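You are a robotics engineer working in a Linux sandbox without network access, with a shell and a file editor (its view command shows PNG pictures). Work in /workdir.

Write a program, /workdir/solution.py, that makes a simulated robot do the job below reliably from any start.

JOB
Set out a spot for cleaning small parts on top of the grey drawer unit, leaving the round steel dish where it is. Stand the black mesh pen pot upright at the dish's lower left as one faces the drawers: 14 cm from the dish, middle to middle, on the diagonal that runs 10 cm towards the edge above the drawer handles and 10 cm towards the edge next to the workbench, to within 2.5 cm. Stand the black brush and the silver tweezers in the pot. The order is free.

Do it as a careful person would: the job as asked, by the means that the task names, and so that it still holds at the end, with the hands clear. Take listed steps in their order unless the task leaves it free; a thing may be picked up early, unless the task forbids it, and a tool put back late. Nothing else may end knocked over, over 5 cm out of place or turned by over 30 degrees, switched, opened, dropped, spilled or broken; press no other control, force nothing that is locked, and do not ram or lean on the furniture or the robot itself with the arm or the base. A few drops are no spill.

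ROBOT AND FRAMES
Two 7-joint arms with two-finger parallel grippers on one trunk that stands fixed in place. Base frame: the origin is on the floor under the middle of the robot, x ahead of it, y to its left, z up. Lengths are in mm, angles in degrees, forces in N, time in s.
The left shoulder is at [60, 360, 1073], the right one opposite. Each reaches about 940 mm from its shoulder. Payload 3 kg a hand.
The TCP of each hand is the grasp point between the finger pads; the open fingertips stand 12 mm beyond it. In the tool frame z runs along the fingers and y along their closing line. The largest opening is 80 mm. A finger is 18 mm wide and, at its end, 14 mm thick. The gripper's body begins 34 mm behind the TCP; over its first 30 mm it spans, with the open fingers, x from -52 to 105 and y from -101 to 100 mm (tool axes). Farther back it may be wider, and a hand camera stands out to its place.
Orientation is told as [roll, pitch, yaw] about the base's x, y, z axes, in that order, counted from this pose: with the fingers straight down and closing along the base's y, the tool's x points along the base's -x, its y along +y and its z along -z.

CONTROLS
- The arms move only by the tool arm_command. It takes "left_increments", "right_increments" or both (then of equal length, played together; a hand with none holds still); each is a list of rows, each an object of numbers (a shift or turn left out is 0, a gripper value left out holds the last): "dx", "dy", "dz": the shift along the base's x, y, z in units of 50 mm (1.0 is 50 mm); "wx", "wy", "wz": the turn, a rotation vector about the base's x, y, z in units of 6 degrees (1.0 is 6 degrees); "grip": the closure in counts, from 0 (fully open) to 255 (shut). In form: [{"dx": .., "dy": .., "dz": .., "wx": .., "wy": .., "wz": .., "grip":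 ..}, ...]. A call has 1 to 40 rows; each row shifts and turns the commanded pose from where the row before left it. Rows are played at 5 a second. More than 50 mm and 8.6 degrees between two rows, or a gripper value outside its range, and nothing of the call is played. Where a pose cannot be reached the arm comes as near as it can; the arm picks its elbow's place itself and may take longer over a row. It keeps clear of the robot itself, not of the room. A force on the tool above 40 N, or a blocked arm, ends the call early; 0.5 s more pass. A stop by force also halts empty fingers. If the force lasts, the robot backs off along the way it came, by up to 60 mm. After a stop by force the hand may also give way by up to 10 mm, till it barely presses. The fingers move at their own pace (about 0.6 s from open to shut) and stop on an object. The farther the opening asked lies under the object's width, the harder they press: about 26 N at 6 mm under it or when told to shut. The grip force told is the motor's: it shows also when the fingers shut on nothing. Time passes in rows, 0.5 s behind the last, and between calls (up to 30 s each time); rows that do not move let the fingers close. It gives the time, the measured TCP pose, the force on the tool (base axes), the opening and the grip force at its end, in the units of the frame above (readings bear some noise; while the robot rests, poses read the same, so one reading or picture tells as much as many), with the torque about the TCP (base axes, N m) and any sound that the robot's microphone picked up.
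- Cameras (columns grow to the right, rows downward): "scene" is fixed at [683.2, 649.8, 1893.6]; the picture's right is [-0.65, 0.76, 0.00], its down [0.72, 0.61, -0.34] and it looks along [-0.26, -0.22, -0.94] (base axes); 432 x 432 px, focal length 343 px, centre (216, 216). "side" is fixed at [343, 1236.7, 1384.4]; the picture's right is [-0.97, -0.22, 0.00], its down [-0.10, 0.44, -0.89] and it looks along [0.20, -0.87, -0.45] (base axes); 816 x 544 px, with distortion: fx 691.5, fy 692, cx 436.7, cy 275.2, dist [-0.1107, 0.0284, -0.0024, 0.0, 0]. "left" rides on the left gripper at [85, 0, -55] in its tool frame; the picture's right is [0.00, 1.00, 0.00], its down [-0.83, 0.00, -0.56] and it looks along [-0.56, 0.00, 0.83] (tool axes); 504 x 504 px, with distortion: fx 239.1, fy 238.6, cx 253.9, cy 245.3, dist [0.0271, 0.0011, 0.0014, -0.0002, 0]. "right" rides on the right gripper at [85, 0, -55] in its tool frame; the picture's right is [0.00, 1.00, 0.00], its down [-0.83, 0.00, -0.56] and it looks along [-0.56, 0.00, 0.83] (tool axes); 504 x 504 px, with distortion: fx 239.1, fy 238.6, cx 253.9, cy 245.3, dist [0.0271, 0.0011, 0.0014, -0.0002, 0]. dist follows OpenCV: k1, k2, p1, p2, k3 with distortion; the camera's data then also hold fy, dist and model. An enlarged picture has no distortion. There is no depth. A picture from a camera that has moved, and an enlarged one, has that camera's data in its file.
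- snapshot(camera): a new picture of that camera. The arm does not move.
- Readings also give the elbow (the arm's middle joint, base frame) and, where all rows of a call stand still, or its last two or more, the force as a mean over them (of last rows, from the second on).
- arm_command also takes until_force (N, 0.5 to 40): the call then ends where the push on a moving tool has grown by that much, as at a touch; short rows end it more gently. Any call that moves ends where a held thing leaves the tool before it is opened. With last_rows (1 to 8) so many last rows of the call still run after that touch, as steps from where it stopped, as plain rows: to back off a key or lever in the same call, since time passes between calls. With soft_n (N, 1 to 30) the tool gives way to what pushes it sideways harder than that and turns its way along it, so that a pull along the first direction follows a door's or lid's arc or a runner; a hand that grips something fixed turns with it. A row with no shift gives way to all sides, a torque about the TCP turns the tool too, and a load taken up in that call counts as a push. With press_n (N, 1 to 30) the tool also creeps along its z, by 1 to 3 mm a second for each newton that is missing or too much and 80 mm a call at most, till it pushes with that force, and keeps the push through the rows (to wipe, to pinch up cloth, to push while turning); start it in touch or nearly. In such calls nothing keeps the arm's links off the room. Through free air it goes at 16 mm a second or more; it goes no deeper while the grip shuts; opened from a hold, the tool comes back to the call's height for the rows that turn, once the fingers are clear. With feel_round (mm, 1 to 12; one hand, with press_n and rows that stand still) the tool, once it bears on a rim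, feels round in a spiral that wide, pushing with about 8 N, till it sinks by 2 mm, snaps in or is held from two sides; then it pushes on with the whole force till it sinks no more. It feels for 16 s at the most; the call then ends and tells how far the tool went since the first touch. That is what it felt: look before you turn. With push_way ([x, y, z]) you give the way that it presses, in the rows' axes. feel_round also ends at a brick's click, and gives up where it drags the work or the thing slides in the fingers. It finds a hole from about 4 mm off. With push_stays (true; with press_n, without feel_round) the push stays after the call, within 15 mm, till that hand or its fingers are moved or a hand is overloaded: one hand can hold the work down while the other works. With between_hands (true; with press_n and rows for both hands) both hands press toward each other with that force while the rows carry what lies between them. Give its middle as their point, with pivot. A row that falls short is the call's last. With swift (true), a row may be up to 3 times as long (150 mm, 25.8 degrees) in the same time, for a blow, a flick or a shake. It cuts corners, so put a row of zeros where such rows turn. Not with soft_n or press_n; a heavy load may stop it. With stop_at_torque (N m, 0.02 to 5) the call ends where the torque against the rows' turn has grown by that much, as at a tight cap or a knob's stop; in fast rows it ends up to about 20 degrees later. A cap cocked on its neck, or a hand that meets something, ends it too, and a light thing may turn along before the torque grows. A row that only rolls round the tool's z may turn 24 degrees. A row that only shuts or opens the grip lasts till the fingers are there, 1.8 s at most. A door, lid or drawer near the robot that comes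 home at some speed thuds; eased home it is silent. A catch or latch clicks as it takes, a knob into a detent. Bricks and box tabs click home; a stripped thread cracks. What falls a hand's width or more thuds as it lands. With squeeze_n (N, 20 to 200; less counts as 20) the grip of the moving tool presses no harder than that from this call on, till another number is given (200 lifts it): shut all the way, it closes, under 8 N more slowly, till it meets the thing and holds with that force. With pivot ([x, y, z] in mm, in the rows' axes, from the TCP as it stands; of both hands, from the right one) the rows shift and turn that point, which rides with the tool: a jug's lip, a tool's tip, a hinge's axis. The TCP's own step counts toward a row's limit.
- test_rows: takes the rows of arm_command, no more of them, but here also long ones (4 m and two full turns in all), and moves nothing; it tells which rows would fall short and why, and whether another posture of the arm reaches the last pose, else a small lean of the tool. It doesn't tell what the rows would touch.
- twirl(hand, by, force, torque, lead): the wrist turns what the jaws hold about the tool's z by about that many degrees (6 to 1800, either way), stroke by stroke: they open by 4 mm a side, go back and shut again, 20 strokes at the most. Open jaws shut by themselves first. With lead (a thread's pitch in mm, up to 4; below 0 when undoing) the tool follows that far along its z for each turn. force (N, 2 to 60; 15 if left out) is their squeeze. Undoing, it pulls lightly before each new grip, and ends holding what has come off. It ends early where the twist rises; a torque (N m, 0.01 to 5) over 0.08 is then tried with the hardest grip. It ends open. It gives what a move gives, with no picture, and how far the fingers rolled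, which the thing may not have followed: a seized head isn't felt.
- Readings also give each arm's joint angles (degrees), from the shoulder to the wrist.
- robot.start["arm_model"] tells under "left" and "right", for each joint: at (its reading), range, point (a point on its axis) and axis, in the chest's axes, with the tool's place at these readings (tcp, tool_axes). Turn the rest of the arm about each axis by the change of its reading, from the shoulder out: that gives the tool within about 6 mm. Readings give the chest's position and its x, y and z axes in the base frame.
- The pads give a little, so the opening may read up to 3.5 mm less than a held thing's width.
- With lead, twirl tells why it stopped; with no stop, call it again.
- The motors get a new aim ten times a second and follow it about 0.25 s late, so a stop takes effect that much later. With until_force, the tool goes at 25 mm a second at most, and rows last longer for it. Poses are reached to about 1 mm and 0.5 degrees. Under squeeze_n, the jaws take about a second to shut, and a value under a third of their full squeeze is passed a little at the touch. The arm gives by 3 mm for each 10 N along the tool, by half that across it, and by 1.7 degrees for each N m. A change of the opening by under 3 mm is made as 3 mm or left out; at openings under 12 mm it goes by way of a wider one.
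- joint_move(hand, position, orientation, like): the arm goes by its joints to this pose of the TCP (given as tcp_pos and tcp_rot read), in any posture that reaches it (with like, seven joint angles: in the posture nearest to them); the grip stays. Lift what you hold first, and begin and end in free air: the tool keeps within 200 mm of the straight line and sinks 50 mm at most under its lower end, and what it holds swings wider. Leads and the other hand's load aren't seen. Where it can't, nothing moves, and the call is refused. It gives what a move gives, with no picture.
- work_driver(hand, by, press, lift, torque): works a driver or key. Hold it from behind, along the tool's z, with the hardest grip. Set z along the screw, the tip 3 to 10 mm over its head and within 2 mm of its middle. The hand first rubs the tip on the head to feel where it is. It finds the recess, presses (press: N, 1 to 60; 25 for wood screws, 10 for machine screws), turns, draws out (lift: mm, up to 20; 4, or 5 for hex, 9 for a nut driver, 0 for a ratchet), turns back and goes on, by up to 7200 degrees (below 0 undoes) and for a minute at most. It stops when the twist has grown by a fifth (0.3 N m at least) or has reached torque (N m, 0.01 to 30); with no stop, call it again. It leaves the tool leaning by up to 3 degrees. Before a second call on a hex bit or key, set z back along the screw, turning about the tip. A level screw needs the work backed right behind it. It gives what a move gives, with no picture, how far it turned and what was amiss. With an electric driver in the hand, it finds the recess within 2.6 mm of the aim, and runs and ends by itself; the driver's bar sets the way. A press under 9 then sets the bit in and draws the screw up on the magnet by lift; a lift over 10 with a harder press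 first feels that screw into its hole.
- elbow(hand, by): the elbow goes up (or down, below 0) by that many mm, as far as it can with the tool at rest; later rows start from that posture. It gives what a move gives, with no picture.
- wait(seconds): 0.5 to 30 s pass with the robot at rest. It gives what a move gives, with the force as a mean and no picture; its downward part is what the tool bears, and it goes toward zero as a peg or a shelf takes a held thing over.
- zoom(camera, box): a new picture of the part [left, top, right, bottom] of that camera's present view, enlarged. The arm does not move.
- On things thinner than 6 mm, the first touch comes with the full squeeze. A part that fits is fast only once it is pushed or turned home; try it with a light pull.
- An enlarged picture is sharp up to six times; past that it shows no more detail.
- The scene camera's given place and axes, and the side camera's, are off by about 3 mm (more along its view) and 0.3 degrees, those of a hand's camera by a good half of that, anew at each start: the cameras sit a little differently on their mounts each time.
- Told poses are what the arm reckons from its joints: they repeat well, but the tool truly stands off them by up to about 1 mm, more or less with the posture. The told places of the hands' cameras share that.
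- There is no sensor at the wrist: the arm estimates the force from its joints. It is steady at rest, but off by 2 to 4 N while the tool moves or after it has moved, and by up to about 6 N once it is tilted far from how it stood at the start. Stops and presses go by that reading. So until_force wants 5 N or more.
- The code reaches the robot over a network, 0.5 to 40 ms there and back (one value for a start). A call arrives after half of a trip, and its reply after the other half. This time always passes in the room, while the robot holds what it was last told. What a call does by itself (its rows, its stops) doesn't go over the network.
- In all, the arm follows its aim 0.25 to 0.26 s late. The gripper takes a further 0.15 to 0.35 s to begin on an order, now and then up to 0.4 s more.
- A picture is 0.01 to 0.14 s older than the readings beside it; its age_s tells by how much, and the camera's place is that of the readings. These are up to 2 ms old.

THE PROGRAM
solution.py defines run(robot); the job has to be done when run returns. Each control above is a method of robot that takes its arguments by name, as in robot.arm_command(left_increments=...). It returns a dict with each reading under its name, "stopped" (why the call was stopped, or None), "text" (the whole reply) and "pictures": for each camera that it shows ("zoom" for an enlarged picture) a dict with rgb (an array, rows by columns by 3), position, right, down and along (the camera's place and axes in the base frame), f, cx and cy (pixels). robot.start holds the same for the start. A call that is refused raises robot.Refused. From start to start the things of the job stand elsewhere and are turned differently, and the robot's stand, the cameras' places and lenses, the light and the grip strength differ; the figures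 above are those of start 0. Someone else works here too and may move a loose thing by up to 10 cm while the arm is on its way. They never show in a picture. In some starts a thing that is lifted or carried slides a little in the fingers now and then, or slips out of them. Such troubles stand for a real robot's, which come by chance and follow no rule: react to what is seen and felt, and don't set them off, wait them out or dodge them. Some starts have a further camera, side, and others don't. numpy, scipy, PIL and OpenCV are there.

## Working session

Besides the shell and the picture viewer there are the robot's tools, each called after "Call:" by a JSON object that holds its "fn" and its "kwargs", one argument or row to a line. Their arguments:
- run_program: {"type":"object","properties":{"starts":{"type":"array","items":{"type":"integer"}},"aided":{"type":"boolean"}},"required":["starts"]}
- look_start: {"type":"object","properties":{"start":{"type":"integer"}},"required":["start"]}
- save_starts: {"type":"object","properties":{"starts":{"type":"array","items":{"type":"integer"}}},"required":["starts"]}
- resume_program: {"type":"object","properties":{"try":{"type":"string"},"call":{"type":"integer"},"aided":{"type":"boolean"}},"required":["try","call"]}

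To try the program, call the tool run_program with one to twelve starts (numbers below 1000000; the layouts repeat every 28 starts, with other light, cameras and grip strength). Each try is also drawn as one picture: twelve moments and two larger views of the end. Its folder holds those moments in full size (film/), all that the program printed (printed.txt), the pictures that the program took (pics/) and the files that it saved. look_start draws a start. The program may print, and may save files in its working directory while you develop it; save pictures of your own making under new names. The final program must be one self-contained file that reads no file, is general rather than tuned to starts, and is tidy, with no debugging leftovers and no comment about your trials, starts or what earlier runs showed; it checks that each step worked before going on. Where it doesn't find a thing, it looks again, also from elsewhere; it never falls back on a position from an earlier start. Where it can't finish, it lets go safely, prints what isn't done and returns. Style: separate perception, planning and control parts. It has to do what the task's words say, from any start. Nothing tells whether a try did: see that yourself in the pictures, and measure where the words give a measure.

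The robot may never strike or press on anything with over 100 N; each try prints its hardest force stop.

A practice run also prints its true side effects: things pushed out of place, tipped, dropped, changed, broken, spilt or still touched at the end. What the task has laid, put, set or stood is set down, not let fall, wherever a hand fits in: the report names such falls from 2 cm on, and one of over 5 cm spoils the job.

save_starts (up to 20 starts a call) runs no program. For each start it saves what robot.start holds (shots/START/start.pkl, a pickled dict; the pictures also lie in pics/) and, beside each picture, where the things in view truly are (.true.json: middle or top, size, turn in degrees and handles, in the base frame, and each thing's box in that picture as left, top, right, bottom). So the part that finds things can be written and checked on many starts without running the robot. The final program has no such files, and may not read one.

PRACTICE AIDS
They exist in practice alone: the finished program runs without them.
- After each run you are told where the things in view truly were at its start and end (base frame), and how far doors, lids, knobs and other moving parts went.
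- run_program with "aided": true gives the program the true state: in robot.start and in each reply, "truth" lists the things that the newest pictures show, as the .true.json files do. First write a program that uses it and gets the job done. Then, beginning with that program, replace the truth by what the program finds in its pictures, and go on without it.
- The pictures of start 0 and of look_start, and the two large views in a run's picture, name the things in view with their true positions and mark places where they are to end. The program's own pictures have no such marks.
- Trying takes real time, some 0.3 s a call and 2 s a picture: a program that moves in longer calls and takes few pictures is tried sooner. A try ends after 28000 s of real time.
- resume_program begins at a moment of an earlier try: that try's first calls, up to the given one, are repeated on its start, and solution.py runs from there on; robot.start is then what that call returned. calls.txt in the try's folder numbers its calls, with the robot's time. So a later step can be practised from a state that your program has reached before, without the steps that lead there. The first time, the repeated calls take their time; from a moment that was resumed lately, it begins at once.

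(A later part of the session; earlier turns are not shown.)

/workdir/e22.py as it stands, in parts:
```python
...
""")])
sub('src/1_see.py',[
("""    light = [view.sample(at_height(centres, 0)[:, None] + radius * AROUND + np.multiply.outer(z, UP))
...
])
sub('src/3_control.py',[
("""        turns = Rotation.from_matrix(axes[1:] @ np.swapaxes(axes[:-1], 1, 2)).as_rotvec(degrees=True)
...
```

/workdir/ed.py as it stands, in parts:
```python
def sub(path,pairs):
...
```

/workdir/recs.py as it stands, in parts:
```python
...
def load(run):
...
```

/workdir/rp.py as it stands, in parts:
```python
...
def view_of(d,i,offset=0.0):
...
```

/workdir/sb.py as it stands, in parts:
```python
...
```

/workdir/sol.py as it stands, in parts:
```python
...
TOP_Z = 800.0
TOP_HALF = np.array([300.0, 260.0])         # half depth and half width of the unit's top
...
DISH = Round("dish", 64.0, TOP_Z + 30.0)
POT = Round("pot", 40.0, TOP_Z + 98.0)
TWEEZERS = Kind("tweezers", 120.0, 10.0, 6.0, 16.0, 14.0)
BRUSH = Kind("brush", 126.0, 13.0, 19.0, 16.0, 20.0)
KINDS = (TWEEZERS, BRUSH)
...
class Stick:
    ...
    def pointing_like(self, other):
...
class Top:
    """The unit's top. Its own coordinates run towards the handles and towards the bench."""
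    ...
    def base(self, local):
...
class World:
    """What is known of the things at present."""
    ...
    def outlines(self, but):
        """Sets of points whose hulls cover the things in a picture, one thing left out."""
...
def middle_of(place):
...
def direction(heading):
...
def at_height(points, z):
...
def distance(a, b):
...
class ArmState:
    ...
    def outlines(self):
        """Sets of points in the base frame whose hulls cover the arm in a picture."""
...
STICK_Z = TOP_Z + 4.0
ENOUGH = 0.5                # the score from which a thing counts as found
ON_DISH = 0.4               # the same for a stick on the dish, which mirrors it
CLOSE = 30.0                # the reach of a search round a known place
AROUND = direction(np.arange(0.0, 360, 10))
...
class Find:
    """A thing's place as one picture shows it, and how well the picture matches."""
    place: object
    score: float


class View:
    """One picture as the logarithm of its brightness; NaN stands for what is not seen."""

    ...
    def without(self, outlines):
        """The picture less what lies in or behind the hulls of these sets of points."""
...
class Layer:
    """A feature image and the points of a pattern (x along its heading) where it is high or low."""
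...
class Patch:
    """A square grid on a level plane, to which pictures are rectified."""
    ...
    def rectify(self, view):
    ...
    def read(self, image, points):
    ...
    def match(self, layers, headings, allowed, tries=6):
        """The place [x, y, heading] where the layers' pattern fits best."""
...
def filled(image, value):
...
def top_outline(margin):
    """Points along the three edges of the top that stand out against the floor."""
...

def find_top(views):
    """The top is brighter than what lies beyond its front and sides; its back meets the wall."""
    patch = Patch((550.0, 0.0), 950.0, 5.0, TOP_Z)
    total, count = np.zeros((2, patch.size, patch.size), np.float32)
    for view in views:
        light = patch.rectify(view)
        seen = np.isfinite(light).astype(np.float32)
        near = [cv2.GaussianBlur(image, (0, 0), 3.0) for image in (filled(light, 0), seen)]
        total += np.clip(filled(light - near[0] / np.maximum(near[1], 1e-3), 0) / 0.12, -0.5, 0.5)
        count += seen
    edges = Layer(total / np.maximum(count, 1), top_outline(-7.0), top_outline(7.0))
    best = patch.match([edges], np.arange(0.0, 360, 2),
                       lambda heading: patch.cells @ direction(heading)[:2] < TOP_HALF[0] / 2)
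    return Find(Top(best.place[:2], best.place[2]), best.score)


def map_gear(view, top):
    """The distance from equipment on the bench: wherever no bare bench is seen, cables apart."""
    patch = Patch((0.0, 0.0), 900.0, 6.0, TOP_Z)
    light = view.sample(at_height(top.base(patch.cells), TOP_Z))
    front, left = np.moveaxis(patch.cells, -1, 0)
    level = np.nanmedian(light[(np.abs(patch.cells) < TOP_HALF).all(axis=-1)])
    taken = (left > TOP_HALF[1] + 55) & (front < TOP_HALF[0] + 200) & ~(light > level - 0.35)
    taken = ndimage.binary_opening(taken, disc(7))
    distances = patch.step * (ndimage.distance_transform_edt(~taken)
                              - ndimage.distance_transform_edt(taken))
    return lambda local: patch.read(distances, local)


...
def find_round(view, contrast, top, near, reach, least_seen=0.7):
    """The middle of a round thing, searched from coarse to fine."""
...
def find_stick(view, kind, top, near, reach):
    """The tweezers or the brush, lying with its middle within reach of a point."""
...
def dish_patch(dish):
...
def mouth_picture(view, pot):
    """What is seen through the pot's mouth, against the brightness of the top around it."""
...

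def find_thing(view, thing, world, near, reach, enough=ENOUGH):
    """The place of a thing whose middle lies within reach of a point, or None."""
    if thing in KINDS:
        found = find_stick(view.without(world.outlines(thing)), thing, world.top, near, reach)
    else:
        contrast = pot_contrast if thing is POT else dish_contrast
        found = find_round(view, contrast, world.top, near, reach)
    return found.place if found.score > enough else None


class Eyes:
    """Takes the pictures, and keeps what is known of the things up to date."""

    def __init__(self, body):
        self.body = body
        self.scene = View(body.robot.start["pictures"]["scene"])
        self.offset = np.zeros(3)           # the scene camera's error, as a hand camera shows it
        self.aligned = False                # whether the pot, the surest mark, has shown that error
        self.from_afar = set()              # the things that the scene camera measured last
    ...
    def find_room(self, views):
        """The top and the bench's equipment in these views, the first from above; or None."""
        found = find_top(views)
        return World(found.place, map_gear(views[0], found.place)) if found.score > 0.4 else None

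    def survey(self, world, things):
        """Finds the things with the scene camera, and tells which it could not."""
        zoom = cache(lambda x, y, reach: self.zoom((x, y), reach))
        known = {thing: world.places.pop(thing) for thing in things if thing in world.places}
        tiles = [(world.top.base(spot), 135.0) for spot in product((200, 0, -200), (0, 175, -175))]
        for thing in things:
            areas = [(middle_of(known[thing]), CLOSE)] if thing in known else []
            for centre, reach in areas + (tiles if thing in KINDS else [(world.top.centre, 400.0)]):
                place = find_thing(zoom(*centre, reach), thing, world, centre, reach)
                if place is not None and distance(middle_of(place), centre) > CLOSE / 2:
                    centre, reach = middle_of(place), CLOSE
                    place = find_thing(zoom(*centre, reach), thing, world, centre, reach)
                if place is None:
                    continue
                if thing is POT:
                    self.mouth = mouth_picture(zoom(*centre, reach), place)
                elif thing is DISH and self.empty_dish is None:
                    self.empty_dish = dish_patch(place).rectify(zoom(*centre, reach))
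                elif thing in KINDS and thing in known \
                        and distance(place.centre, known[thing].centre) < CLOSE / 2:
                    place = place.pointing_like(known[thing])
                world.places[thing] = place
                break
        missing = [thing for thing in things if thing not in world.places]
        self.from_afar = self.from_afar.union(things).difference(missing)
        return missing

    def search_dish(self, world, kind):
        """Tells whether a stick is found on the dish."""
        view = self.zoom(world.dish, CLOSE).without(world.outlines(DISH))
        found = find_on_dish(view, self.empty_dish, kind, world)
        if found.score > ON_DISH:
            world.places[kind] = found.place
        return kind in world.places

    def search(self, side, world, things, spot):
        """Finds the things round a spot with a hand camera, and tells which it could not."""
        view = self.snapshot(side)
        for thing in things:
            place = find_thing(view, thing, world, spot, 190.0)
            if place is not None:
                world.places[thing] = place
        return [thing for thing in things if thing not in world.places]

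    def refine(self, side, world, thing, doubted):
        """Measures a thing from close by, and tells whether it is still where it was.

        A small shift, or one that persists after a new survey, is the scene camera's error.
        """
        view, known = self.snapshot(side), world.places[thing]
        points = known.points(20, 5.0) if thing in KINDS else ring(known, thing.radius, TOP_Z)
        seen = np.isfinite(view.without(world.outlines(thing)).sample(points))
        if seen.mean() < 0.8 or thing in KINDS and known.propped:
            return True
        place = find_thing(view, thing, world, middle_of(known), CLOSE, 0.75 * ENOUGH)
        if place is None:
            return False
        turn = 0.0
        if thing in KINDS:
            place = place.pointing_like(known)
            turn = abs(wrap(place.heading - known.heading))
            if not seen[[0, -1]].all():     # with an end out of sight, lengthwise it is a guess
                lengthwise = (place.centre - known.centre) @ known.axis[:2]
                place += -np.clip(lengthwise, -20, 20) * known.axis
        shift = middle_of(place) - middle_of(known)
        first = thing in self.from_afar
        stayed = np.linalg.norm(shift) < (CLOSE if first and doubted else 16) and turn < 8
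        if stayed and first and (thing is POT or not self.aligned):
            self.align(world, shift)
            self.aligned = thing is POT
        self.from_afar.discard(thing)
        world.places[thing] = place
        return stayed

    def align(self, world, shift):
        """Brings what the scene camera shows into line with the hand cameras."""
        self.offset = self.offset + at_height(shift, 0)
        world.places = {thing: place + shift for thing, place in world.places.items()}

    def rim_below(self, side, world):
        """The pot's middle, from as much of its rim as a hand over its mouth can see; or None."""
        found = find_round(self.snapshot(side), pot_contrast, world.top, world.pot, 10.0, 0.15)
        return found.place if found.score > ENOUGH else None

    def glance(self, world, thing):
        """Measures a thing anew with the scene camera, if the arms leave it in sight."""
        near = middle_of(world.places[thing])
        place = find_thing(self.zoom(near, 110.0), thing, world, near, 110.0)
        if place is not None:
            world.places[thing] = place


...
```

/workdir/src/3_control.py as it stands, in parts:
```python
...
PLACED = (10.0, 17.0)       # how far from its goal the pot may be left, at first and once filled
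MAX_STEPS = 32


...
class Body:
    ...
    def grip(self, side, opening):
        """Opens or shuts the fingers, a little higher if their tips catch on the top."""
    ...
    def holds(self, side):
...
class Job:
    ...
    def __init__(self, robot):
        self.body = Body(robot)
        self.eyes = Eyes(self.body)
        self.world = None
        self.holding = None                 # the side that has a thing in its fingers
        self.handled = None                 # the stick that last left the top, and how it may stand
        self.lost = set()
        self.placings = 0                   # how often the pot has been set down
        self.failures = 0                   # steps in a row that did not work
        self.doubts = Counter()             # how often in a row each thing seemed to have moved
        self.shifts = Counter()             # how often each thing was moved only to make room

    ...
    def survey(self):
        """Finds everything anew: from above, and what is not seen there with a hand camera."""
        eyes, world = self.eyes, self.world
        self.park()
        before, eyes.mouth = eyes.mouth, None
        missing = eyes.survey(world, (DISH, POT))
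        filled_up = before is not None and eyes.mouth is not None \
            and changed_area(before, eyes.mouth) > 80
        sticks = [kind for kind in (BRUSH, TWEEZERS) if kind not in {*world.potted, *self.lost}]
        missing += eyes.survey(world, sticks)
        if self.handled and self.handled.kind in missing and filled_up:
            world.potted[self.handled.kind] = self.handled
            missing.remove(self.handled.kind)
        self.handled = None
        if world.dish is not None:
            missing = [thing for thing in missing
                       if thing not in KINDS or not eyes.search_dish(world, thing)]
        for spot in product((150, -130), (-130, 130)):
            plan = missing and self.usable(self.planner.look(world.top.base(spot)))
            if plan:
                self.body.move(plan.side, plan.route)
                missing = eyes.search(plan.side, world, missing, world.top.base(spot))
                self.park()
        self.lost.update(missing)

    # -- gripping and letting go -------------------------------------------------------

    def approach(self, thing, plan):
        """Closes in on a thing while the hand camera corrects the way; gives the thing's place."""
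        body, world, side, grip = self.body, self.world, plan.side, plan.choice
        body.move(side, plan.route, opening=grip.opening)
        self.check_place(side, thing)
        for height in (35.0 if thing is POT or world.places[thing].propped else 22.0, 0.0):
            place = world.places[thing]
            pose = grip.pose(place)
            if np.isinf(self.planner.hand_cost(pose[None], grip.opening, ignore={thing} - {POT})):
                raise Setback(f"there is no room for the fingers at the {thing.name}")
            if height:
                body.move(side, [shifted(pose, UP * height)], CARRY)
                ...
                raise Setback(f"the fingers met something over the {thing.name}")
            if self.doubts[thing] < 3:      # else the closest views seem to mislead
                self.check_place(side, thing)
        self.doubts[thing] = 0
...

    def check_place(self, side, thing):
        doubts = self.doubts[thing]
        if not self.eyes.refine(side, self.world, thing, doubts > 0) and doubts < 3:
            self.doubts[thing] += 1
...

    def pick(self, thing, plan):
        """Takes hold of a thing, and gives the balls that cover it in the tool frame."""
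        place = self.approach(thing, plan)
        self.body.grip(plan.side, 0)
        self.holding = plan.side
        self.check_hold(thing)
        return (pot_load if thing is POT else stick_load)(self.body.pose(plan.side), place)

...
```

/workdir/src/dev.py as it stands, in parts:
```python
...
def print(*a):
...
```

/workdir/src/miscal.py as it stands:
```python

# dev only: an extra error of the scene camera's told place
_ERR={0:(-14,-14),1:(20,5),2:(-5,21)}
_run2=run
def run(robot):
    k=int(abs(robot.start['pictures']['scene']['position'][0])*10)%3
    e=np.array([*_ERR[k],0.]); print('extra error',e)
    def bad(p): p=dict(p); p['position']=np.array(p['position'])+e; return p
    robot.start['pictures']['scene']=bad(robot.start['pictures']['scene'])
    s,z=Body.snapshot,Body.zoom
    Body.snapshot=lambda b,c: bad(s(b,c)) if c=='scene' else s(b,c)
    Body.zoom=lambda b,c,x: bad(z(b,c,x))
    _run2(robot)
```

```bash
cd /workdir && cat > topfit.py <<'E'
import glob,re,sys,numpy as np,recs
from rp import *
from multiprocessing import Pool
def local_top(view,top):
    patch = Patch(top.centre, 480.0, 4.0, TOP_Z)
    light = patch.rectify(view)
    seen = np.isfinite(light).astype(np.float32)
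    near = [cv2.GaussianBlur(image, (0, 0), 3.75) for image in (filled(light, 0), seen)]
    total = np.clip(filled(light - near[0] / np.maximum(near[1], 1e-3), 0) / 0.12, -0.5, 0.5)
    edges = Layer(total, top_outline(-7.0), top_outline(7.0))
    b=patch.match([edges],top.heading+np.array([-1,0,1.]),lambda h:distance(patch.cells,top.centre)<30)
    return b
def one(run):
    d=recs.load(run)
    top=Top(*d['states'][-1]['top']); off=np.array(d['states'][-1]['offset'])[:2]
    i=[k for k,r in enumerate(d['recs']) if r['cam']=='scene' and not r['zoom']][0]
    b=local_top(view_of(d,i),top)
    # true top: snapped to the layout grid is unknown here, so give raw figures
    return run,np.round(top.centre,1),round(top.heading,1),np.round(b.place,1),round(b.score,2),np.round(off,1),np.round(b.place[:2]+off,1)
if __name__=='__main__':
    runs=[r[5:] for r in sorted(glob.glob('runs/01[1249]_*')+glob.glob('runs/02*'))]
    with Pool(4) as p:
        for r in p.map(one,runs): print(*r)
E
cat recs.py; nproc; python topfit.py
```

```text
import pickle,cv2,numpy as np,sys
def load(run):
    d=pickle.load(open(f'runs/{run}/recs.pkl','rb'))
    for r in d['recs']: r['pic']['rgb']=cv2.imdecode(r['pic']['rgb'],cv2.IMREAD_COLOR)
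    return d
if __name__=='__main__':
    from mont import mont,lab
    d=load(sys.argv[1]); idx=[i for i,r in enumerate(d['recs']) if r['cam']!='scene' or (r['zoom'] and i>6)]
    mont([lab(cv2.resize(d['recs'][i]['pic']['rgb'],(320,320),interpolation=cv2.INTER_AREA),i) for i in idx][:24],6,'view/a.png')
2
011_start28 [542. 437.] 180.0 [541.  435.9 180. ] 0.78 [3.5 2.5] [544.5 438.4]
011_start29 [ 729.5 -105.6] 135.2 [ 731.3 -110.2  134.9] 0.98 [-2.4  1.1] [ 728.9 -109.1]
011_start30 [ 655.4 -103.4] 135.1 [ 653.7 -104.3  135.3] 0.97 [ 2.3 -0.7] [ 656.1 -105. ]
011_start31 [ 657.5 -103.5] 134.9 [659.  -97.9 135. ] 0.98 [-0.3 -9.3] [ 658.6 -107.2]
011_start32 [ 656.5 -175.1] 134.9 [ 652.9 -173.8  135. ] 0.99 [ 2.  -2.5] [ 654.9 -176.3]
011_start33 [ 658.1 -106.7] 135.1 [ 658.5 -108.8  134.8] 0.98 [0.7 1.7] [ 659.1 -107.1]
011_start34 [ 693.4 -141.7] 135.0 [ 696.2 -139.   134.9] 0.98 [-4.7 -5.7] [ 691.5 -144.7]
011_start35 [ 622.7 -139. ] 135.0 [ 621.7 -139.9  134.6] 0.97 [ 2.7 -2.3] [ 624.4 -142.2]
011_start36 [ 658.1 -106.5] 135.1 [ 658.1 -105.9  135. ] 0.97 [ 0.5 -1.5] [ 658.6 -107.4]
011_start37 [ 655.2 -106.3] 135.2 [ 652.  -104.9  135.1] 0.89 [7. 2.] [ 659.  -102.9]
011_start38 [ 658.5 -105.8] 135.0 [ 657.4 -105.1  135.1] 0.98 [2. 2.] [ 659.4 -103.1]
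011_start39 [695.6 -70. ] 135.1 [692.9 -66.4 135.3] 0.96 [ 0.2 -2.8] [693.1 -69.2]
012_start40 [ 658.8 -109.3] 135.0 [ 655.2 -109.9  135. ] 0.97 [3. 5.] [ 658.2 -104.9]
012_start41 [ 654.7 -103.3] 135.0 [ 653.  -100.   135.2] 0.96 [ 7.5 -3. ] [ 660.5 -103. ]
012_start42 [ 686.7 -144.7] 134.7 [ 682.2 -145.5  134.8] 0.98 [8. 7.] [ 690.2 -138.5]
012_start43 [ 660.5 -102.6] 135.0 [ 664.3 -100.   135.2] 0.99 [ -5.9 -10.7] [ 658.4 -110.7]
012_start44 [ 624.6 -139. ] 134.7 [ 624.6 -136.4  134.8] 0.95 [-2.5 -7.5] [ 622.1 -143.9]
012_start45 [691.1 -69.8] 135.0 [693.3 -70.7 135. ] 0.81 [2.  2.8] [695.3 -67.9]
012_start46 [ 617.  -139.9] 135.2 [ 613.8 -140.9  134.9] 0.95 [7.2 2.2] [ 621.  -138.7]
012_start47 [ 657.4 -108.6] 135.0 [ 656.2 -115.   134.9] 0.96 [3. 8.] [ 659.2 -107. ]
012_start56 [542. 442.] 180.0 [542.8 442.3 180.5] 0.95 [ 5.3 -1.3] [548.1 440.9]
012_start57 [ 724.8 -106.1] 135.0 [ 722.4 -106.   134.8] 0.98 [ 7.5 -3.5] [ 729.9 -109.5]
012_start62 [ 693.7 -144.3] 134.9 [ 694.2 -148.1  134.7] 0.86 [-1.  6.] [ 693.2 -142.1]
012_start67 [699.9 -69.3] 135.2 [705.8 -72.6 135.1] 0.99 [-9.   0.5] [696.8 -72.1]
014_start58 [ 657.9 -107.3] 135.1 [ 662.  -109.7  135. ] 0.99 [-5.  2.] [ 657.  -107.7]
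014_start59 [ 657.7 -107.3] 134.9 [ 658.  -106.6  134.8] 0.97 [-0.7 -1.7] [ 657.3 -108.2]
014_start60 [ 656.1 -174.8] 135.0 [ 655.8 -172.1  134.8] 0.97 [ 0.5 -5.5] [ 656.3 -177.6]
014_start61 [ 657.1 -105.6] 135.1 [ 659.1 -107.4  135. ] 0.98 [-1.8 -0.4] [ 657.3 -107.8]
014_start63 [ 622.2 -144.3] 135.0 [ 620.1 -144.2  134.9] 0.98 [-0.3  2.9] [ 619.8 -141.3]
014_start64 [ 659.6 -106.7] 135.0 [ 661.5 -107.6  134.8] 0.98 [-2.   2.7] [ 659.5 -105. ]
014_start65 [ 660.2 -109.1] 134.9 [ 658.8 -112.   134.8] 0.94 [-0.2  5.2] [ 658.5 -106.8]
014_start66 [ 658.9 -106.1] 135.1 [ 660.3 -105.4  135. ] 0.98 [-3.  0.] [ 657.3 -105.4]
014_start68 [ 656.7 -106.3] 135.1 [ 655.6 -102.1  135.3] 0.98 [ 3. -5.] [ 658.6 -107.1]
014_start69 [ 655.1 -108.2] 135.0 [ 654.  -110.1  134.8] 0.94 [1. 7.] [ 655.  -103.1]
014_start70 [ 691.4 -142.5] 134.8 [ 689.4 -138.3  134.7] 0.94 [ 0.  -3.5] [ 689.4 -141.8]
014_start71 [ 656.8 -105.8] 135.0 [ 654.8 -104.2  134.9] 0.95 [ 5.4 -5.1] [ 660.2 -109.4]
019_start72 [ 625.5 -142.9] 135.0 [ 626.1 -143.9  135. ] 0.96 [-4.   3.5] [ 622.1 -140.4]
019_start73 [698.9 -70.1] 135.1 [703.4 -70.2 135. ] 0.95 [-7.3 -0.2] [696.  -70.4]
019_start74 [ 624.5 -142.3] 134.9 [ 627.3 -142.9  135. ] 0.96 [-6. -1.] [ 621.3 -143.9]
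019_start84 [547. 438.] 180.0 [546.  435.3 180.1] 0.89 [0.5 4. ] [546.5 439.3]
019_start85 [ 729.6 -103.9] 135.0 [ 731.6 -105.1  135. ] 0.98 [-4.9 -2.3] [ 726.8 -107.4]
019_start86 [ 658.7 -104.9] 135.2 [ 659.5 -106.7  135.1] 0.99 [-2.2  1.2] [ 657.3 -105.4]
019_start87 [ 652.7 -103.3] 134.8 [ 648.3 -101.5  134.5] 0.97 [ 5.4 -4.6] [ 653.7 -106.2]
019_start88 [ 657.6 -174.9] 135.0 [ 655.5 -173.   134.9] 0.97 [ 4.7 -1.3] [ 660.1 -174.4]
019_start89 [ 660.5 -101.3] 135.2 [659.9 -96.8 135. ] 0.99 [-2. -9.] [ 657.9 -105.8]
019_start90 [ 687.1 -147.9] 135.3 [ 685.6 -152.8  135.1] 0.95 [ 3.6 -0.5] [ 689.2 -153.3]
019_start91 [ 619.3 -137.4] 134.8 [ 615.  -135.3  134.9] 0.98 [ 8.3 -6.7] [ 623.3 -141.9]
019_start92 [ 658.9 -104.6] 135.0 [659.5 -98.6 134.8] 0.98 [ 0.3 -9. ] [ 659.8 -107.6]
020_start90 [ 687.1 -147.9] 135.3 [ 685.5 -152.8  135.2] 0.95 [ 5.4 12.8] [ 691. -140.]
021_start84 [543. 442.] 180.0 [546.  435.1 180. ] 0.89 [-18.3  -1.7] [527.6 433.4]
021_start85 [ 728.7 -105.1] 135.3 [ 731.2 -104.8  134.8] 0.99 [0. 0.] [ 731.2 -104.8]
021_start90 [ 693.9 -139.5] 135.1 [ 686.3 -153.2  135.2] 0.95 [-12.5   8. ] [ 673.8 -145.2]
021_start91 [ 608.4 -119.2] 134.8 [ 615.5 -135.4  135. ] 0.98 [ 12.  -26.5] [ 627.5 -161.9]
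```

```bash
cd /workdir && cat > scores.py <<'E'
import glob,re,numpy as np,collections
real=collections.defaultdict(list); false=collections.defaultdict(list)
for d in sorted(glob.glob('runs/01[1-9]_*')+glob.glob('runs/020_*')):
    try: L=open(d+'/log.txt').read().split('\n')
    except: continue
    cam=''
    for l in L:
        m=re.match(r'  pic#\d+ (\w+)',l)
        if m: cam=m[1]
        m=re.match(r'   (brush|tweezers|pot|dish) near .* r(\d+): (.*) s=([-\d.]+)',l)
        if m and cam=='scene':
            s=float(m[4]); (real if s>0.5 else false)[m[1]].append((s,d[5:],m[2],m[3]))
for k in real:
    print(k,len(real[k]),np.percentile([r[0] for r in real[k]],[1,5,25,50]))
    print('  low',sorted(real[k])[:8]); print('  high false',sorted(false[k])[::-1][:8])
E
python scores.py
```

```text
dish 577 [0.5776 0.67   0.76   0.8   ]
  low [(0.51, '012_start62', '400', '[696.2, -197.3]'), (0.51, '017_start66', '110', '[601.8, -188.4]'), (0.51, '019_start85', '110', '[685.3, -89.2]'), (0.53, '014_start66', '110', '[602.4, -187.1]'), (0.54, '014_start61', '400', '[656.1, -184.1]'), (0.57, '019_start72', '400', '[640.5, -269.4]'), (0.58, '012_start45', '400', '[701.1, -80.3]'), (0.58, '012_start47', '400', '[679.4, -99.6]')]
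  high false [(0.5, '018_start71', '110', '[679.2, -95.6]'), (0.47, '016_start66', '110', '[601.2, -188.8]'), (0.33, '012_start62', '110', '[694.1, -195.5]'), (0.27, '017_start66', '110', '[598.8, -191.4]'), (0.26, '017_start66', '110', '[598.8, -191.4]'), (0.24, '019_start90', '110', '[690.5, -207.3]'), (0.23, '019_start90', '110', '[692.7, -305.6]'), (0.23, '019_start90', '110', '[692.7, -305.6]')]
pot 532 [0.69 0.75 0.78 0.82]
  low [(0.53, '013_start75', '30', '[356.7, -76.7]'), (0.54, '013_start75', '30', '[351.3, -81.7]'), (0.67, '012_start46', '400', '[340.6, -176.1]'), (0.68, '012_start46', '30', '[340.6, -176.1]'), (0.69, '014_start59', '400', '[406.3, -3.5]'), (0.69, '019_start73', '30', '[503.4, 98.4]'), (0.69, '019_start73', '400', '[505.4, 99.4]'), (0.7, '011_start31', '400', '[406.8, 1.8]')]
  high false [(0.5, '013_start75', '400', '[355.7, -77.2]'), (0.41, '011_start28', '30', '[438.0, 367.2]'), (0.27, '011_start28', '400', '[441.5, 367.0]')]
brush 485 [0.55  0.732 0.82  0.83 ]
  low [(0.51, '012_start44', '135', 'c=[329.5, -143.8] h=-46.9'), (0.54, '012_start44', '30', 'c=[328.2, -142.3] h=-46.9'), (0.55, '012_start40', '135', 'c=[843.1, -156.7] h=159.1'), (0.55, '012_start44', '30', 'c=[325.7, -149.7] h=-46.9'), (0.55, '012_start44', '30', 'c=[325.7, -149.7] h=-47.0'), (0.55, '012_start44', '30', 'c=[325.7, -149.7] h=-47.0'), (0.56, '013_start75', '30', 'c=[747.7, -206.3] h=0.0'), (0.6, '019_start89', '135', 'c=[701.5, 149.8] h=-22.7')]
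  high false [(0.45, '013_start47', '135', 'c=[439.3, -41.0] h=-26.8'), (0.45, '012_start62', '135', 'c=[835.4, -325.9] h=80.7'), (0.45, '012_start47', '135', 'c=[439.1, -40.8] h=-26.8'), (0.45, '011_start29', '135', 'c=[504.9, -194.9] h=134.6'), (0.44, '011_start38', '135', 'c=[718.6, 74.1] h=4.5'), (0.44, '011_start32', '135', 'c=[641.1, 42.1] h=-11.1'), (0.43, '013_start47', '135', 'c=[439.5, -41.1] h=-26.7'), (0.42, '019_start85', '135', 'c=[882.3, 19.4] h=155.1')]
tweezers 293 [0.52 0.58 0.69 0.79]
  low [(0.51, '016_start66', '30', 'c=[563.3, -83.5] h=141.7'), (0.52, '011_start30', '135', 'c=[481.3, -254.8] h=-75.9'), (0.52, '012_start57', '135', 'c=[519.7, 109.8] h=43.4'), (0.52, '012_start62', '135', 'c=[596.1, 137.2] h=171.1'), (0.52, '012_start67', '135', 'c=[391.5, 14.7] h=39.9'), (0.53, '016_start66', '30', 'c=[564.9, -76.6] h=139.1'), (0.53, '017_start66', '30', 'c=[655.6, -317.4] h=29.3'), (0.54, '016_start66', '135', 'c=[567.9, -78.9] h=139.0')]
  high false [(0.5, '019_start87', '135', 'c=[328.1, -67.0] h=156.4'), (0.49, '019_start91', '135', 'c=[277.4, -65.3] h=44.7'), (0.49, '012_start57', '30', 'c=[518.9, 109.5] h=43.7'), (0.48, '020_start90', '135', 'c=[417.8, -235.6] h=135.3'), (0.47, '020_start90', '135', 'c=[507.0, -324.2] h=135.2'), (0.47, '018_start71', '135', 'c=[435.6, 98.2] h=42.7'), (0.47, '018_start71', '135', 'c=[435.2, 97.8] h=42.7'), (0.47, '018_start71', '135', 'c=[435.2, 97.7] h=42.8')]
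```

```bash
cd /workdir && python sb.py 012_start44 013_start75 | cut -c1-260; grep -E "brush near|tweezers near|STEP|Setback" runs/012_start44/log.txt | awk '{s=$NF; sub("s=","",s); if ($0 !~ /near/ || s>0.45) print}' | head -40 | cut -c1-110; grep -E "pot near|dish near|STEP|Setback" runs/013_start75/log.txt | head -20 | cut -c1-110;  grep -E "pot near|dish near|STEP|Setback" runs/011_start28/log.txt | head -30 | cut -c1-110
```

```text
== 012_start44 move_pot641.0- LAY:tweezers IN:tweezers IN:brush
== 013_start75 LAY:brush move_pot676.04 IN:tweezers IN:brush ! IN:brush
   the brush is no longer where it w pic#44 [650.6, -287.9, 838.2, -179.2, 0.2, 29.7] open=36.0 | was c=[697.7, -287.4] h=0.7 s=0.83 | now ['c=[747.7, -206.3] h=0.0 s=0.56'] | c=[667.6, -312.4] h=5.0 s=0.11
 STEP survey []
   brush near [360.0, -120.0] r135: c=[329.5, -143.8] h=-46.9 s=0.51
   brush near [329.0, -144.0] r30: c=[328.2, -142.3] h=-46.9 s=0.54
   tweezers near [625.0, -139.0] r135: c=[772.5, -190.5] h=157.8 s=0.56
   tweezers near [772.0, -190.0] r30: c=[780.4, -190.9] h=156.3 s=0.58
 STEP move_pot [[641.0, -117.0]]
 STEP survey []
   brush near [326.0, -150.0] r30: c=[325.7, -149.7] h=-47.0 s=0.55
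   tweezers near [778.0, -198.0] r30: c=[778.7, -198.7] h=156.3 s=0.57
 STEP lay_handier ['tweezers', '']
   tweezers near [779.0, -199.0] r25: c=[782.6, -199.7] h=159.1 s=0.60
   tweezers near [783.0, -200.0] r25: c=[790.6, -203.2] h=159.0 s=0.63
   tweezers near [791.0, -203.0] r25: c=[792.3, -203.8] h=158.9 s=0.59
 STEP survey []
   brush near [326.0, -150.0] r30: c=[325.7, -149.7] h=-46.9 s=0.55
   tweezers near [626.0, 73.0] r30: c=[649.2, 58.0] h=-28.2 s=0.59
   tweezers near [649.0, 58.0] r30: c=[649.5, 57.9] h=-28.3 s=0.60
 STEP stand_in_pot ['tweezers', '']
   tweezers near [649.0, 58.0] r25: c=[645.7, 59.9] h=-31.8 s=0.65
   tweezers near [646.0, 60.0] r25: c=[643.3, 61.3] h=-32.5 s=0.62
   tweezers near [643.0, 61.0] r25: c=[643.9, 60.9] h=-32.2 s=0.61
 STEP survey []
   brush near [326.0, -150.0] r30: c=[325.7, -149.7] h=-47.0 s=0.55
 STEP stand_in_pot ['brush', '']
   brush near [326.0, -150.0] r25: c=[325.8, -147.9] h=-48.7 s=0.46
 STEP survey []
 STEP survey []
   dish near [662.0, -105.0] r400: [681.3, -90.1] s=0.86
   dish near [681.0, -90.0] r30: [681.3, -89.1] s=0.89
   pot near [662.0, -105.0] r400: [355.7, -77.2] s=0.50
   pot near [356.0, -77.0] r30: [356.7, -76.7] s=0.53
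 STEP lay_handier ['brush', '']
 STEP survey []
   dish near [676.0, -93.0] r30: [675.9, -93.1] s=0.88
   pot near [351.0, -81.0] r30: [351.3, -81.7] s=0.54
 STEP move_pot [[676.0, 48.0]]
   pot near [351.0, -82.0] r25: [346.9, -75.5] s=0.89
   pot near [347.0, -76.0] r25: [347.1, -76.1] s=0.89
   pot near [347.0, -76.0] r25: [346.1, -75.7] s=0.96
   dish near [676.0, -93.0] r110: [675.9, -93.1] s=0.86
 STEP survey []
   dish near [676.0, -93.0] r30: [675.9, -93.1] s=0.87
   pot near [676.0, 48.0] r30: [676.6, 47.9] s=0.82
 STEP stand_in_pot ['tweezers', '']
   pot near [677.0, 48.0] r10: [676.6, 52.4] s=0.94
 STEP survey []
 STEP survey []
   dish near [542.0, 437.0] r400: [523.3, 272.7] s=0.88
   dish near [523.0, 273.0] r30: [522.3, 271.7] s=0.76
   pot near [542.0, 437.0] r400: [343.0, 251.5] s=0.86
   pot near [343.0, 251.0] r30: [343.0, 251.5] s=0.90
 STEP move_pot [[422.0, 372.0]]
   pot near [343.0, 251.0] r25: [346.5, 254.0] s=0.90
   pot near [346.0, 254.0] r25: [345.5, 253.0] s=0.91
   pot near [345.0, 253.0] r25: [344.5, 252.0] s=0.96
   dish near [526.0, 274.0] r110: [526.8, 275.2] s=0.78
 STEP survey []
   dish near [527.0, 275.0] r30: [525.8, 274.2] s=0.71
   pot near [427.0, 375.0] r30: [438.0, 367.2] s=0.41
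   pot near [542.0, 437.0] r400: [441.5, 367.0] s=0.27
   pot near [392.0, 307.0] r190: [427.2, 372.0] s=0.88
 STEP lay_handier ['tweezers', '']
 STEP survey []
   dish near [526.0, 274.0] r30: [525.8, 274.2] s=0.76
   pot near [427.0, 372.0] r30: [429.9, 372.0] s=0.80
 STEP stand_in_pot ['tweezers', '']
Setback: the tweezers is no longer where it was
 STEP survey []
   dish near [526.0, 274.0] r30: [525.8, 274.2] s=0.76
   pot near [430.0, 372.0] r30: [431.9, 371.0] s=0.79
 STEP stand_in_pot ['tweezers', '']
   pot near [432.0, 371.0] r10: [428.4, 373.5] s=1.00
 STEP survey []
   dish near [526.0, 274.0] r30: [525.8, 274.2] s=0.75
   pot near [428.0, 373.0] r30: [430.9, 371.7] s=0.81
 STEP stand_in_pot ['brush', '']
```

```bash
cd /workdir && rm -rf src_v20 && cp -r src src_v20 && cat > e23.py <<'E'
from ed import sub
s=open('src/1_see.py').read()
a=s.index("    def survey(self, world, things):"); b=s.index("    def search_dish(self")
s=s[:a]+'''    def survey(self, world, wanted):
        """Finds things from above, each with the score it needs, and tells which it could not."""
        zoom = cache(lambda x, y, reach: self.zoom((x, y), reach))
        known = {thing: world.places.pop(thing) for thing in wanted if thing in world.places}
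        for thing, enough in wanted.items():
            last = known.get(thing)
            found, view = scan(zoom, thing, world, last, enough)
            place = found.above(enough)
            if place is None:
                continue
            if thing is POT:
                self.mouth = mouth_picture(view, place)
            elif thing is DISH and self.empty_dish is None:
                self.empty_dish = dish_patch(place).rectify(view)
            elif thing in KINDS and last and distance(place.centre, last.centre) < CLOSE / 2:
                place = place.pointing_like(last)
            world.places[thing] = place
        missing = [thing for thing in wanted if thing not in world.places]
        self.from_afar = self.from_afar.union(wanted).difference(missing)
        return missing

'''+s[b:]
a=s.index("def find_thing(view"); b=s.index("class Eyes:")
s=s[:a]+'''# -- any of the things ---------------------------------------------------------------------

def find_thing(view, thing, world, near, reach):
    """The best match for a thing whose middle lies within reach of a point."""
    if thing in KINDS:
        return find_stick(view.without(world.outlines(thing)), thing, world.top, near, reach)
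    return find_round(view, pot_contrast if thing is POT else dish_contrast, world.top, near, reach)


def scan(zoom, thing, world, last, enough):
    """The best match for a thing on the whole top, or at its last place, and the view of it."""
    sure, top = max(SURE, enough), world.top
    areas = [] if last is None else [(middle_of(last), CLOSE, enough)]
    if thing in KINDS:
        areas += [(top.base(spot), 135.0, sure) for spot in product((200, 0, -200), (0, 175, -175))]
    else:
        areas += [(top.centre, 400.0, sure)]
    results = []
    for centre, reach, final in areas:
        found = find_thing(zoom(*centre, reach), thing, world, centre, reach)
        if found.score > FAINT and distance(middle_of(found.place), centre) > CLOSE / 2:
            centre, reach = middle_of(found.place), CLOSE
            found = find_thing(zoom(*centre, reach), thing, world, centre, reach)
        results.append((found, zoom(*centre, reach)))
        if found.score > final:
            break
    return max(results, key=lambda result: result[0].score)


'''+s[b:]
a=s.index("def find_top(views):"); b=s.index("def map_gear(")
s=s[:a]+'''def top_edges(patch, views):
    """The top is brighter than what lies beyond its front and sides; its back meets the wall."""
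    total, count = np.zeros((2, patch.size, patch.size), np.float32)
    for view in views:
        light = patch.rectify(view)
        seen = np.isfinite(light).astype(np.float32)
        near = [cv2.GaussianBlur(image, (0, 0), 3.0) for image in (filled(light, 0), seen)]
        total += np.clip(filled(light - near[0] / np.maximum(near[1], 1e-3), 0) / 0.12, -0.5, 0.5)
        count += seen
    return [Layer(total / np.maximum(count, 1), top_outline(-7.0), top_outline(7.0))]


def find_top(views):
    """The top as all the views show it, then fitted to the first, in which things are sought."""
    patch = Patch((550.0, 0.0), 950.0, 5.0, TOP_Z)
    rough = patch.match(top_edges(patch, views), np.arange(0.0, 360, 2),
                        lambda heading: patch.cells @ direction(heading)[:2] < TOP_HALF[0] / 2)
    fine = patch.match(top_edges(patch, views[:1]), rough.place[2] + np.arange(-1, 2),
                       lambda _: distance(patch.cells, rough.place) < CLOSE)
    place = (fine if fine.score > SURE else rough).place
    return Find(Top(place[:2], place[2]), rough.score)


'''+s[b:]
open('src/1_see.py','w').write(s)
sub('src/1_see.py',[
("""ENOUGH = 0.5                # the score from which a thing counts as found
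ON_DISH = 0.4               # the same for a stick on the dish, which mirrors it
""","""ENOUGH = {DISH: 0.5, POT: 0.5, TWEEZERS: 0.5, BRUSH: 0.6}   # from which a thing counts as found
FAINT = 0.4                 # worth a closer look, and enough where a thing is expected
SURE = 0.65                 # ends a search
"""),
("""    place: object
    score: float
""","""    place: object
    score: float

    def above(self, score):
        return self.place if self.score > score else None
"""),
("if found.score > ON_DISH:","if found.score > FAINT:"),
("""            place = find_thing(view, thing, world, spot, 190.0)
""","""            place = find_thing(view, thing, world, spot, 190.0).above(wanted[thing])
"""),
("""    def search(self, side, world, things, spot):
""","""    def search(self, side, world, wanted, spot):
"""),
("""        for thing in things:
            place = find_thing(view, thing, world, spot, 190.0).above(wanted[thing])
            if place is not None:
                world.places[thing] = place
        return [thing for thing in things if thing not in world.places]
""","""        for thing, enough in wanted.items():
            place = find_thing(view, thing, world, spot, 190.0).above(enough)
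            if place is not None:
                world.places[thing] = place
        return [thing for thing in wanted if thing not in world.places]
"""),
("find_thing(view, thing, world, middle_of(known), CLOSE, 0.75 * ENOUGH)","find_thing(view, thing, world, middle_of(known), CLOSE).above(FAINT)"),
("""        return found.place if found.score > ENOUGH else None

    def glance""","""        return found.above(ENOUGH[POT])

    def glance"""),
("find_thing(self.zoom(near, 110.0), thing, world, near, 110.0)\n","find_thing(self.zoom(near, 110.0), thing, world, near, 110.0).above(ENOUGH[thing])\n"),
("""        self.offset = self.offset + at_height(shift, 0)
""","""        self.offset = self.offset + at_height(shift, 0)
        world.top = replace(world.top, centre=world.top.centre + shift)
"""),
("return World(found.place, map_gear(views[0], found.place)) if found.score > 0.4 else None",
 "top = find_top(views).above(FAINT)\n        return top and World(top, map_gear(views[0], top))"),
("""        found = find_top(views)
        top =""","""        top ="""),
])
sub('src/3_control.py',[
("""        missing = eyes.survey(world, (DISH, POT))
""","""        missing = eyes.survey(world, self.wanted([DISH, POT]))
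"""),
("""        sticks = [kind for kind in (BRUSH, TWEEZERS) if kind not in {*world.potted, *self.lost}]
        missing += eyes.survey(world, sticks)
""","""        sticks = self.wanted(kind for kind in (BRUSH, TWEEZERS)
                             if kind not in {*world.potted, *self.lost})
        if self.handled and self.handled.kind not in world.places and filled_up:
            sticks[self.handled.kind] = SURE        # it was let go in the pot, where it seems to be
        missing += eyes.survey(world, sticks)
"""),
("missing = eyes.search(plan.side, world, missing, world.top.base(spot))","missing = eyes.search(plan.side, world, self.wanted(missing), world.top.base(spot))"),
("""        self.lost.update(missing)
""","""        self.lost.update(missing)

    def wanted(self, things):
        \"\"\"The score that each thing needs: a higher one once a find of it has proved false.\"\"\"
        return {thing: min(ENOUGH[thing] + 0.08 * self.false_finds[thing], SURE) for thing in things}
"""),
("""        place = self.approach(thing, plan)
        self.body.grip(plan.side, 0)
        self.holding = plan.side
""","""        unconfirmed = self.doubts[thing] >= MAX_DOUBTS
        place = self.approach(thing, plan)
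        self.body.grip(plan.side, 0)
        self.holding = plan.side
        self.false_finds[thing] += unconfirmed and not self.body.holds(plan.side)
"""),
("if self.doubts[thing] < 3:      # else","if self.doubts[thing] < MAX_DOUBTS:     # else"),
("doubts > 0) and doubts < 3:","doubts > 0) and doubts < MAX_DOUBTS:"),
("MAX_STEPS = 32\n","MAX_STEPS, MAX_DOUBTS = 32, 3\n"),
("""        self.shifts = Counter() ""","""        self.false_finds = Counter()        # how often nothing was where each thing seemed to be
        self.shifts = Counter() """),
])
E
python e23.py && ./build.sh dev && python unused.py; awk 'length>100{print FILENAME": "FNR": "$0}' sol.py; cat > scores2.py <<'E'
import glob,re,numpy as np,collections
real=collections.defaultdict(list)
for d in sorted(glob.glob('runs/01[1-9]_*')+glob.glob('runs/020_*')):
    try: L=open(d+'/log.txt').read().split('\n')
    except: continue
    cam=''
    for i,l in enumerate(L):
        m=re.match(r'  pic#\d+ (\w+)',l)
        if m: cam=m[1]
        m=re.match(r'   (brush|tweezers|pot|dish) near .* r(\d+): (.*) s=([-\d.]+)',l)
        if m and cam!='scene' and 0.3<float(m[4])<0.56: print(d[5:],l[:90],'| SETBACK' if L[i+1].startswith('Setb') else '')
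E
python scores2.py
```

```text
unused def __add__
sol.py: 1595:         return {thing: min(ENOUGH[thing] + 0.08 * self.false_finds[thing], SURE) for thing in things}
011_start29    brush near [659.0, -251.0] r25: c=[623.1, -289.8] h=2.8 s=0.46 | SETBACK
011_start36    brush near [745.0, -246.0] r25: c=[713.6, -302.5] h=35.7 s=0.35 | SETBACK
011_start38    tweezers near [439.0, 47.0] r25: c=[421.6, 20.2] h=118.2 s=0.38 | SETBACK
012_start44    brush near [326.0, -150.0] r25: c=[325.8, -147.9] h=-48.7 s=0.46 
012_start44    brush near [326.0, -148.0] r25: c=[325.7, -146.9] h=-47.0 s=0.44 
012_start44    brush near [326.0, -147.0] r25: c=[326.6, -147.4] h=-46.9 s=0.45 
012_start56    tweezers near [377.0, 519.0] r25: c=[349.4, 545.4] h=120.5 s=0.37 | SETBACK
013_start75    brush near [858.0, -97.0] r25: c=[855.6, -105.2] h=127.7 s=0.44 
014_start70    tweezers near [634.0, -211.0] r25: c=[634.6, -206.6] h=91.0 s=0.50 
014_start70    tweezers near [634.0, -211.0] r25: c=[635.6, -212.7] h=91.1 s=0.55 
017_start66    tweezers near [526.0, -105.0] r25: c=[526.0, -102.5] h=88.9 s=0.51 
017_start66    tweezers near [526.0, -103.0] r25: c=[526.1, -100.6] h=88.9 s=0.43 
017_start66    tweezers near [526.0, -101.0] r25: c=[526.2, -97.5] h=88.9 s=0.39 
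017_start66    tweezers near [483.0, -140.0] r25: c=[481.6, -141.9] h=58.3 s=0.48 
017_start66    tweezers near [656.0, -317.0] r25: c=[659.5, -317.3] h=30.1 s=0.53 
017_start66    tweezers near [660.0, -317.0] r25: c=[661.7, -316.3] h=30.1 s=0.52 
017_start66    tweezers near [662.0, -316.0] r25: c=[659.2, -318.6] h=28.2 s=0.50 
019_start74    tweezers near [522.0, -169.0] r25: c=[525.8, -172.4] h=57.5 s=0.54 
019_start74    tweezers near [526.0, -172.0] r25: c=[525.7, -170.7] h=57.6 s=0.53 
019_start74    tweezers near [525.0, -171.0] r25: c=[525.1, -171.8] h=57.9 s=0.55 
019_start74    tweezers near [483.0, -209.0] r25: c=[482.4, -208.5] h=57.6 s=0.54 
019_start74    tweezers near [482.0, -208.0] r25: c=[489.4, -199.0] h=60.0 s=0.48 
019_start74    brush near [782.0, -71.0] r25: c=[776.0, -16.5] h=-73.6 s=0.54 | SETBACK
```

```bash
cd /workdir && cat > e24.py <<'E'
from ed import sub
sub('src/1_see.py',[("FAINT = 0.4 ","FAINT = 0.38")])
sub('src/3_control.py',[("""        return {thing: min(ENOUGH[thing] + 0.08 * self.false_finds[thing], SURE) for thing in things}
""","""        return {thing: min(ENOUGH[thing] + 0.08 * self.false_finds[thing], SURE)
                for thing in things}
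""")])
E
python e24.py && ./build.sh dev && cat src/miscal.py >> solution.py && python -c "import sol"
```

```text
(no output)
```

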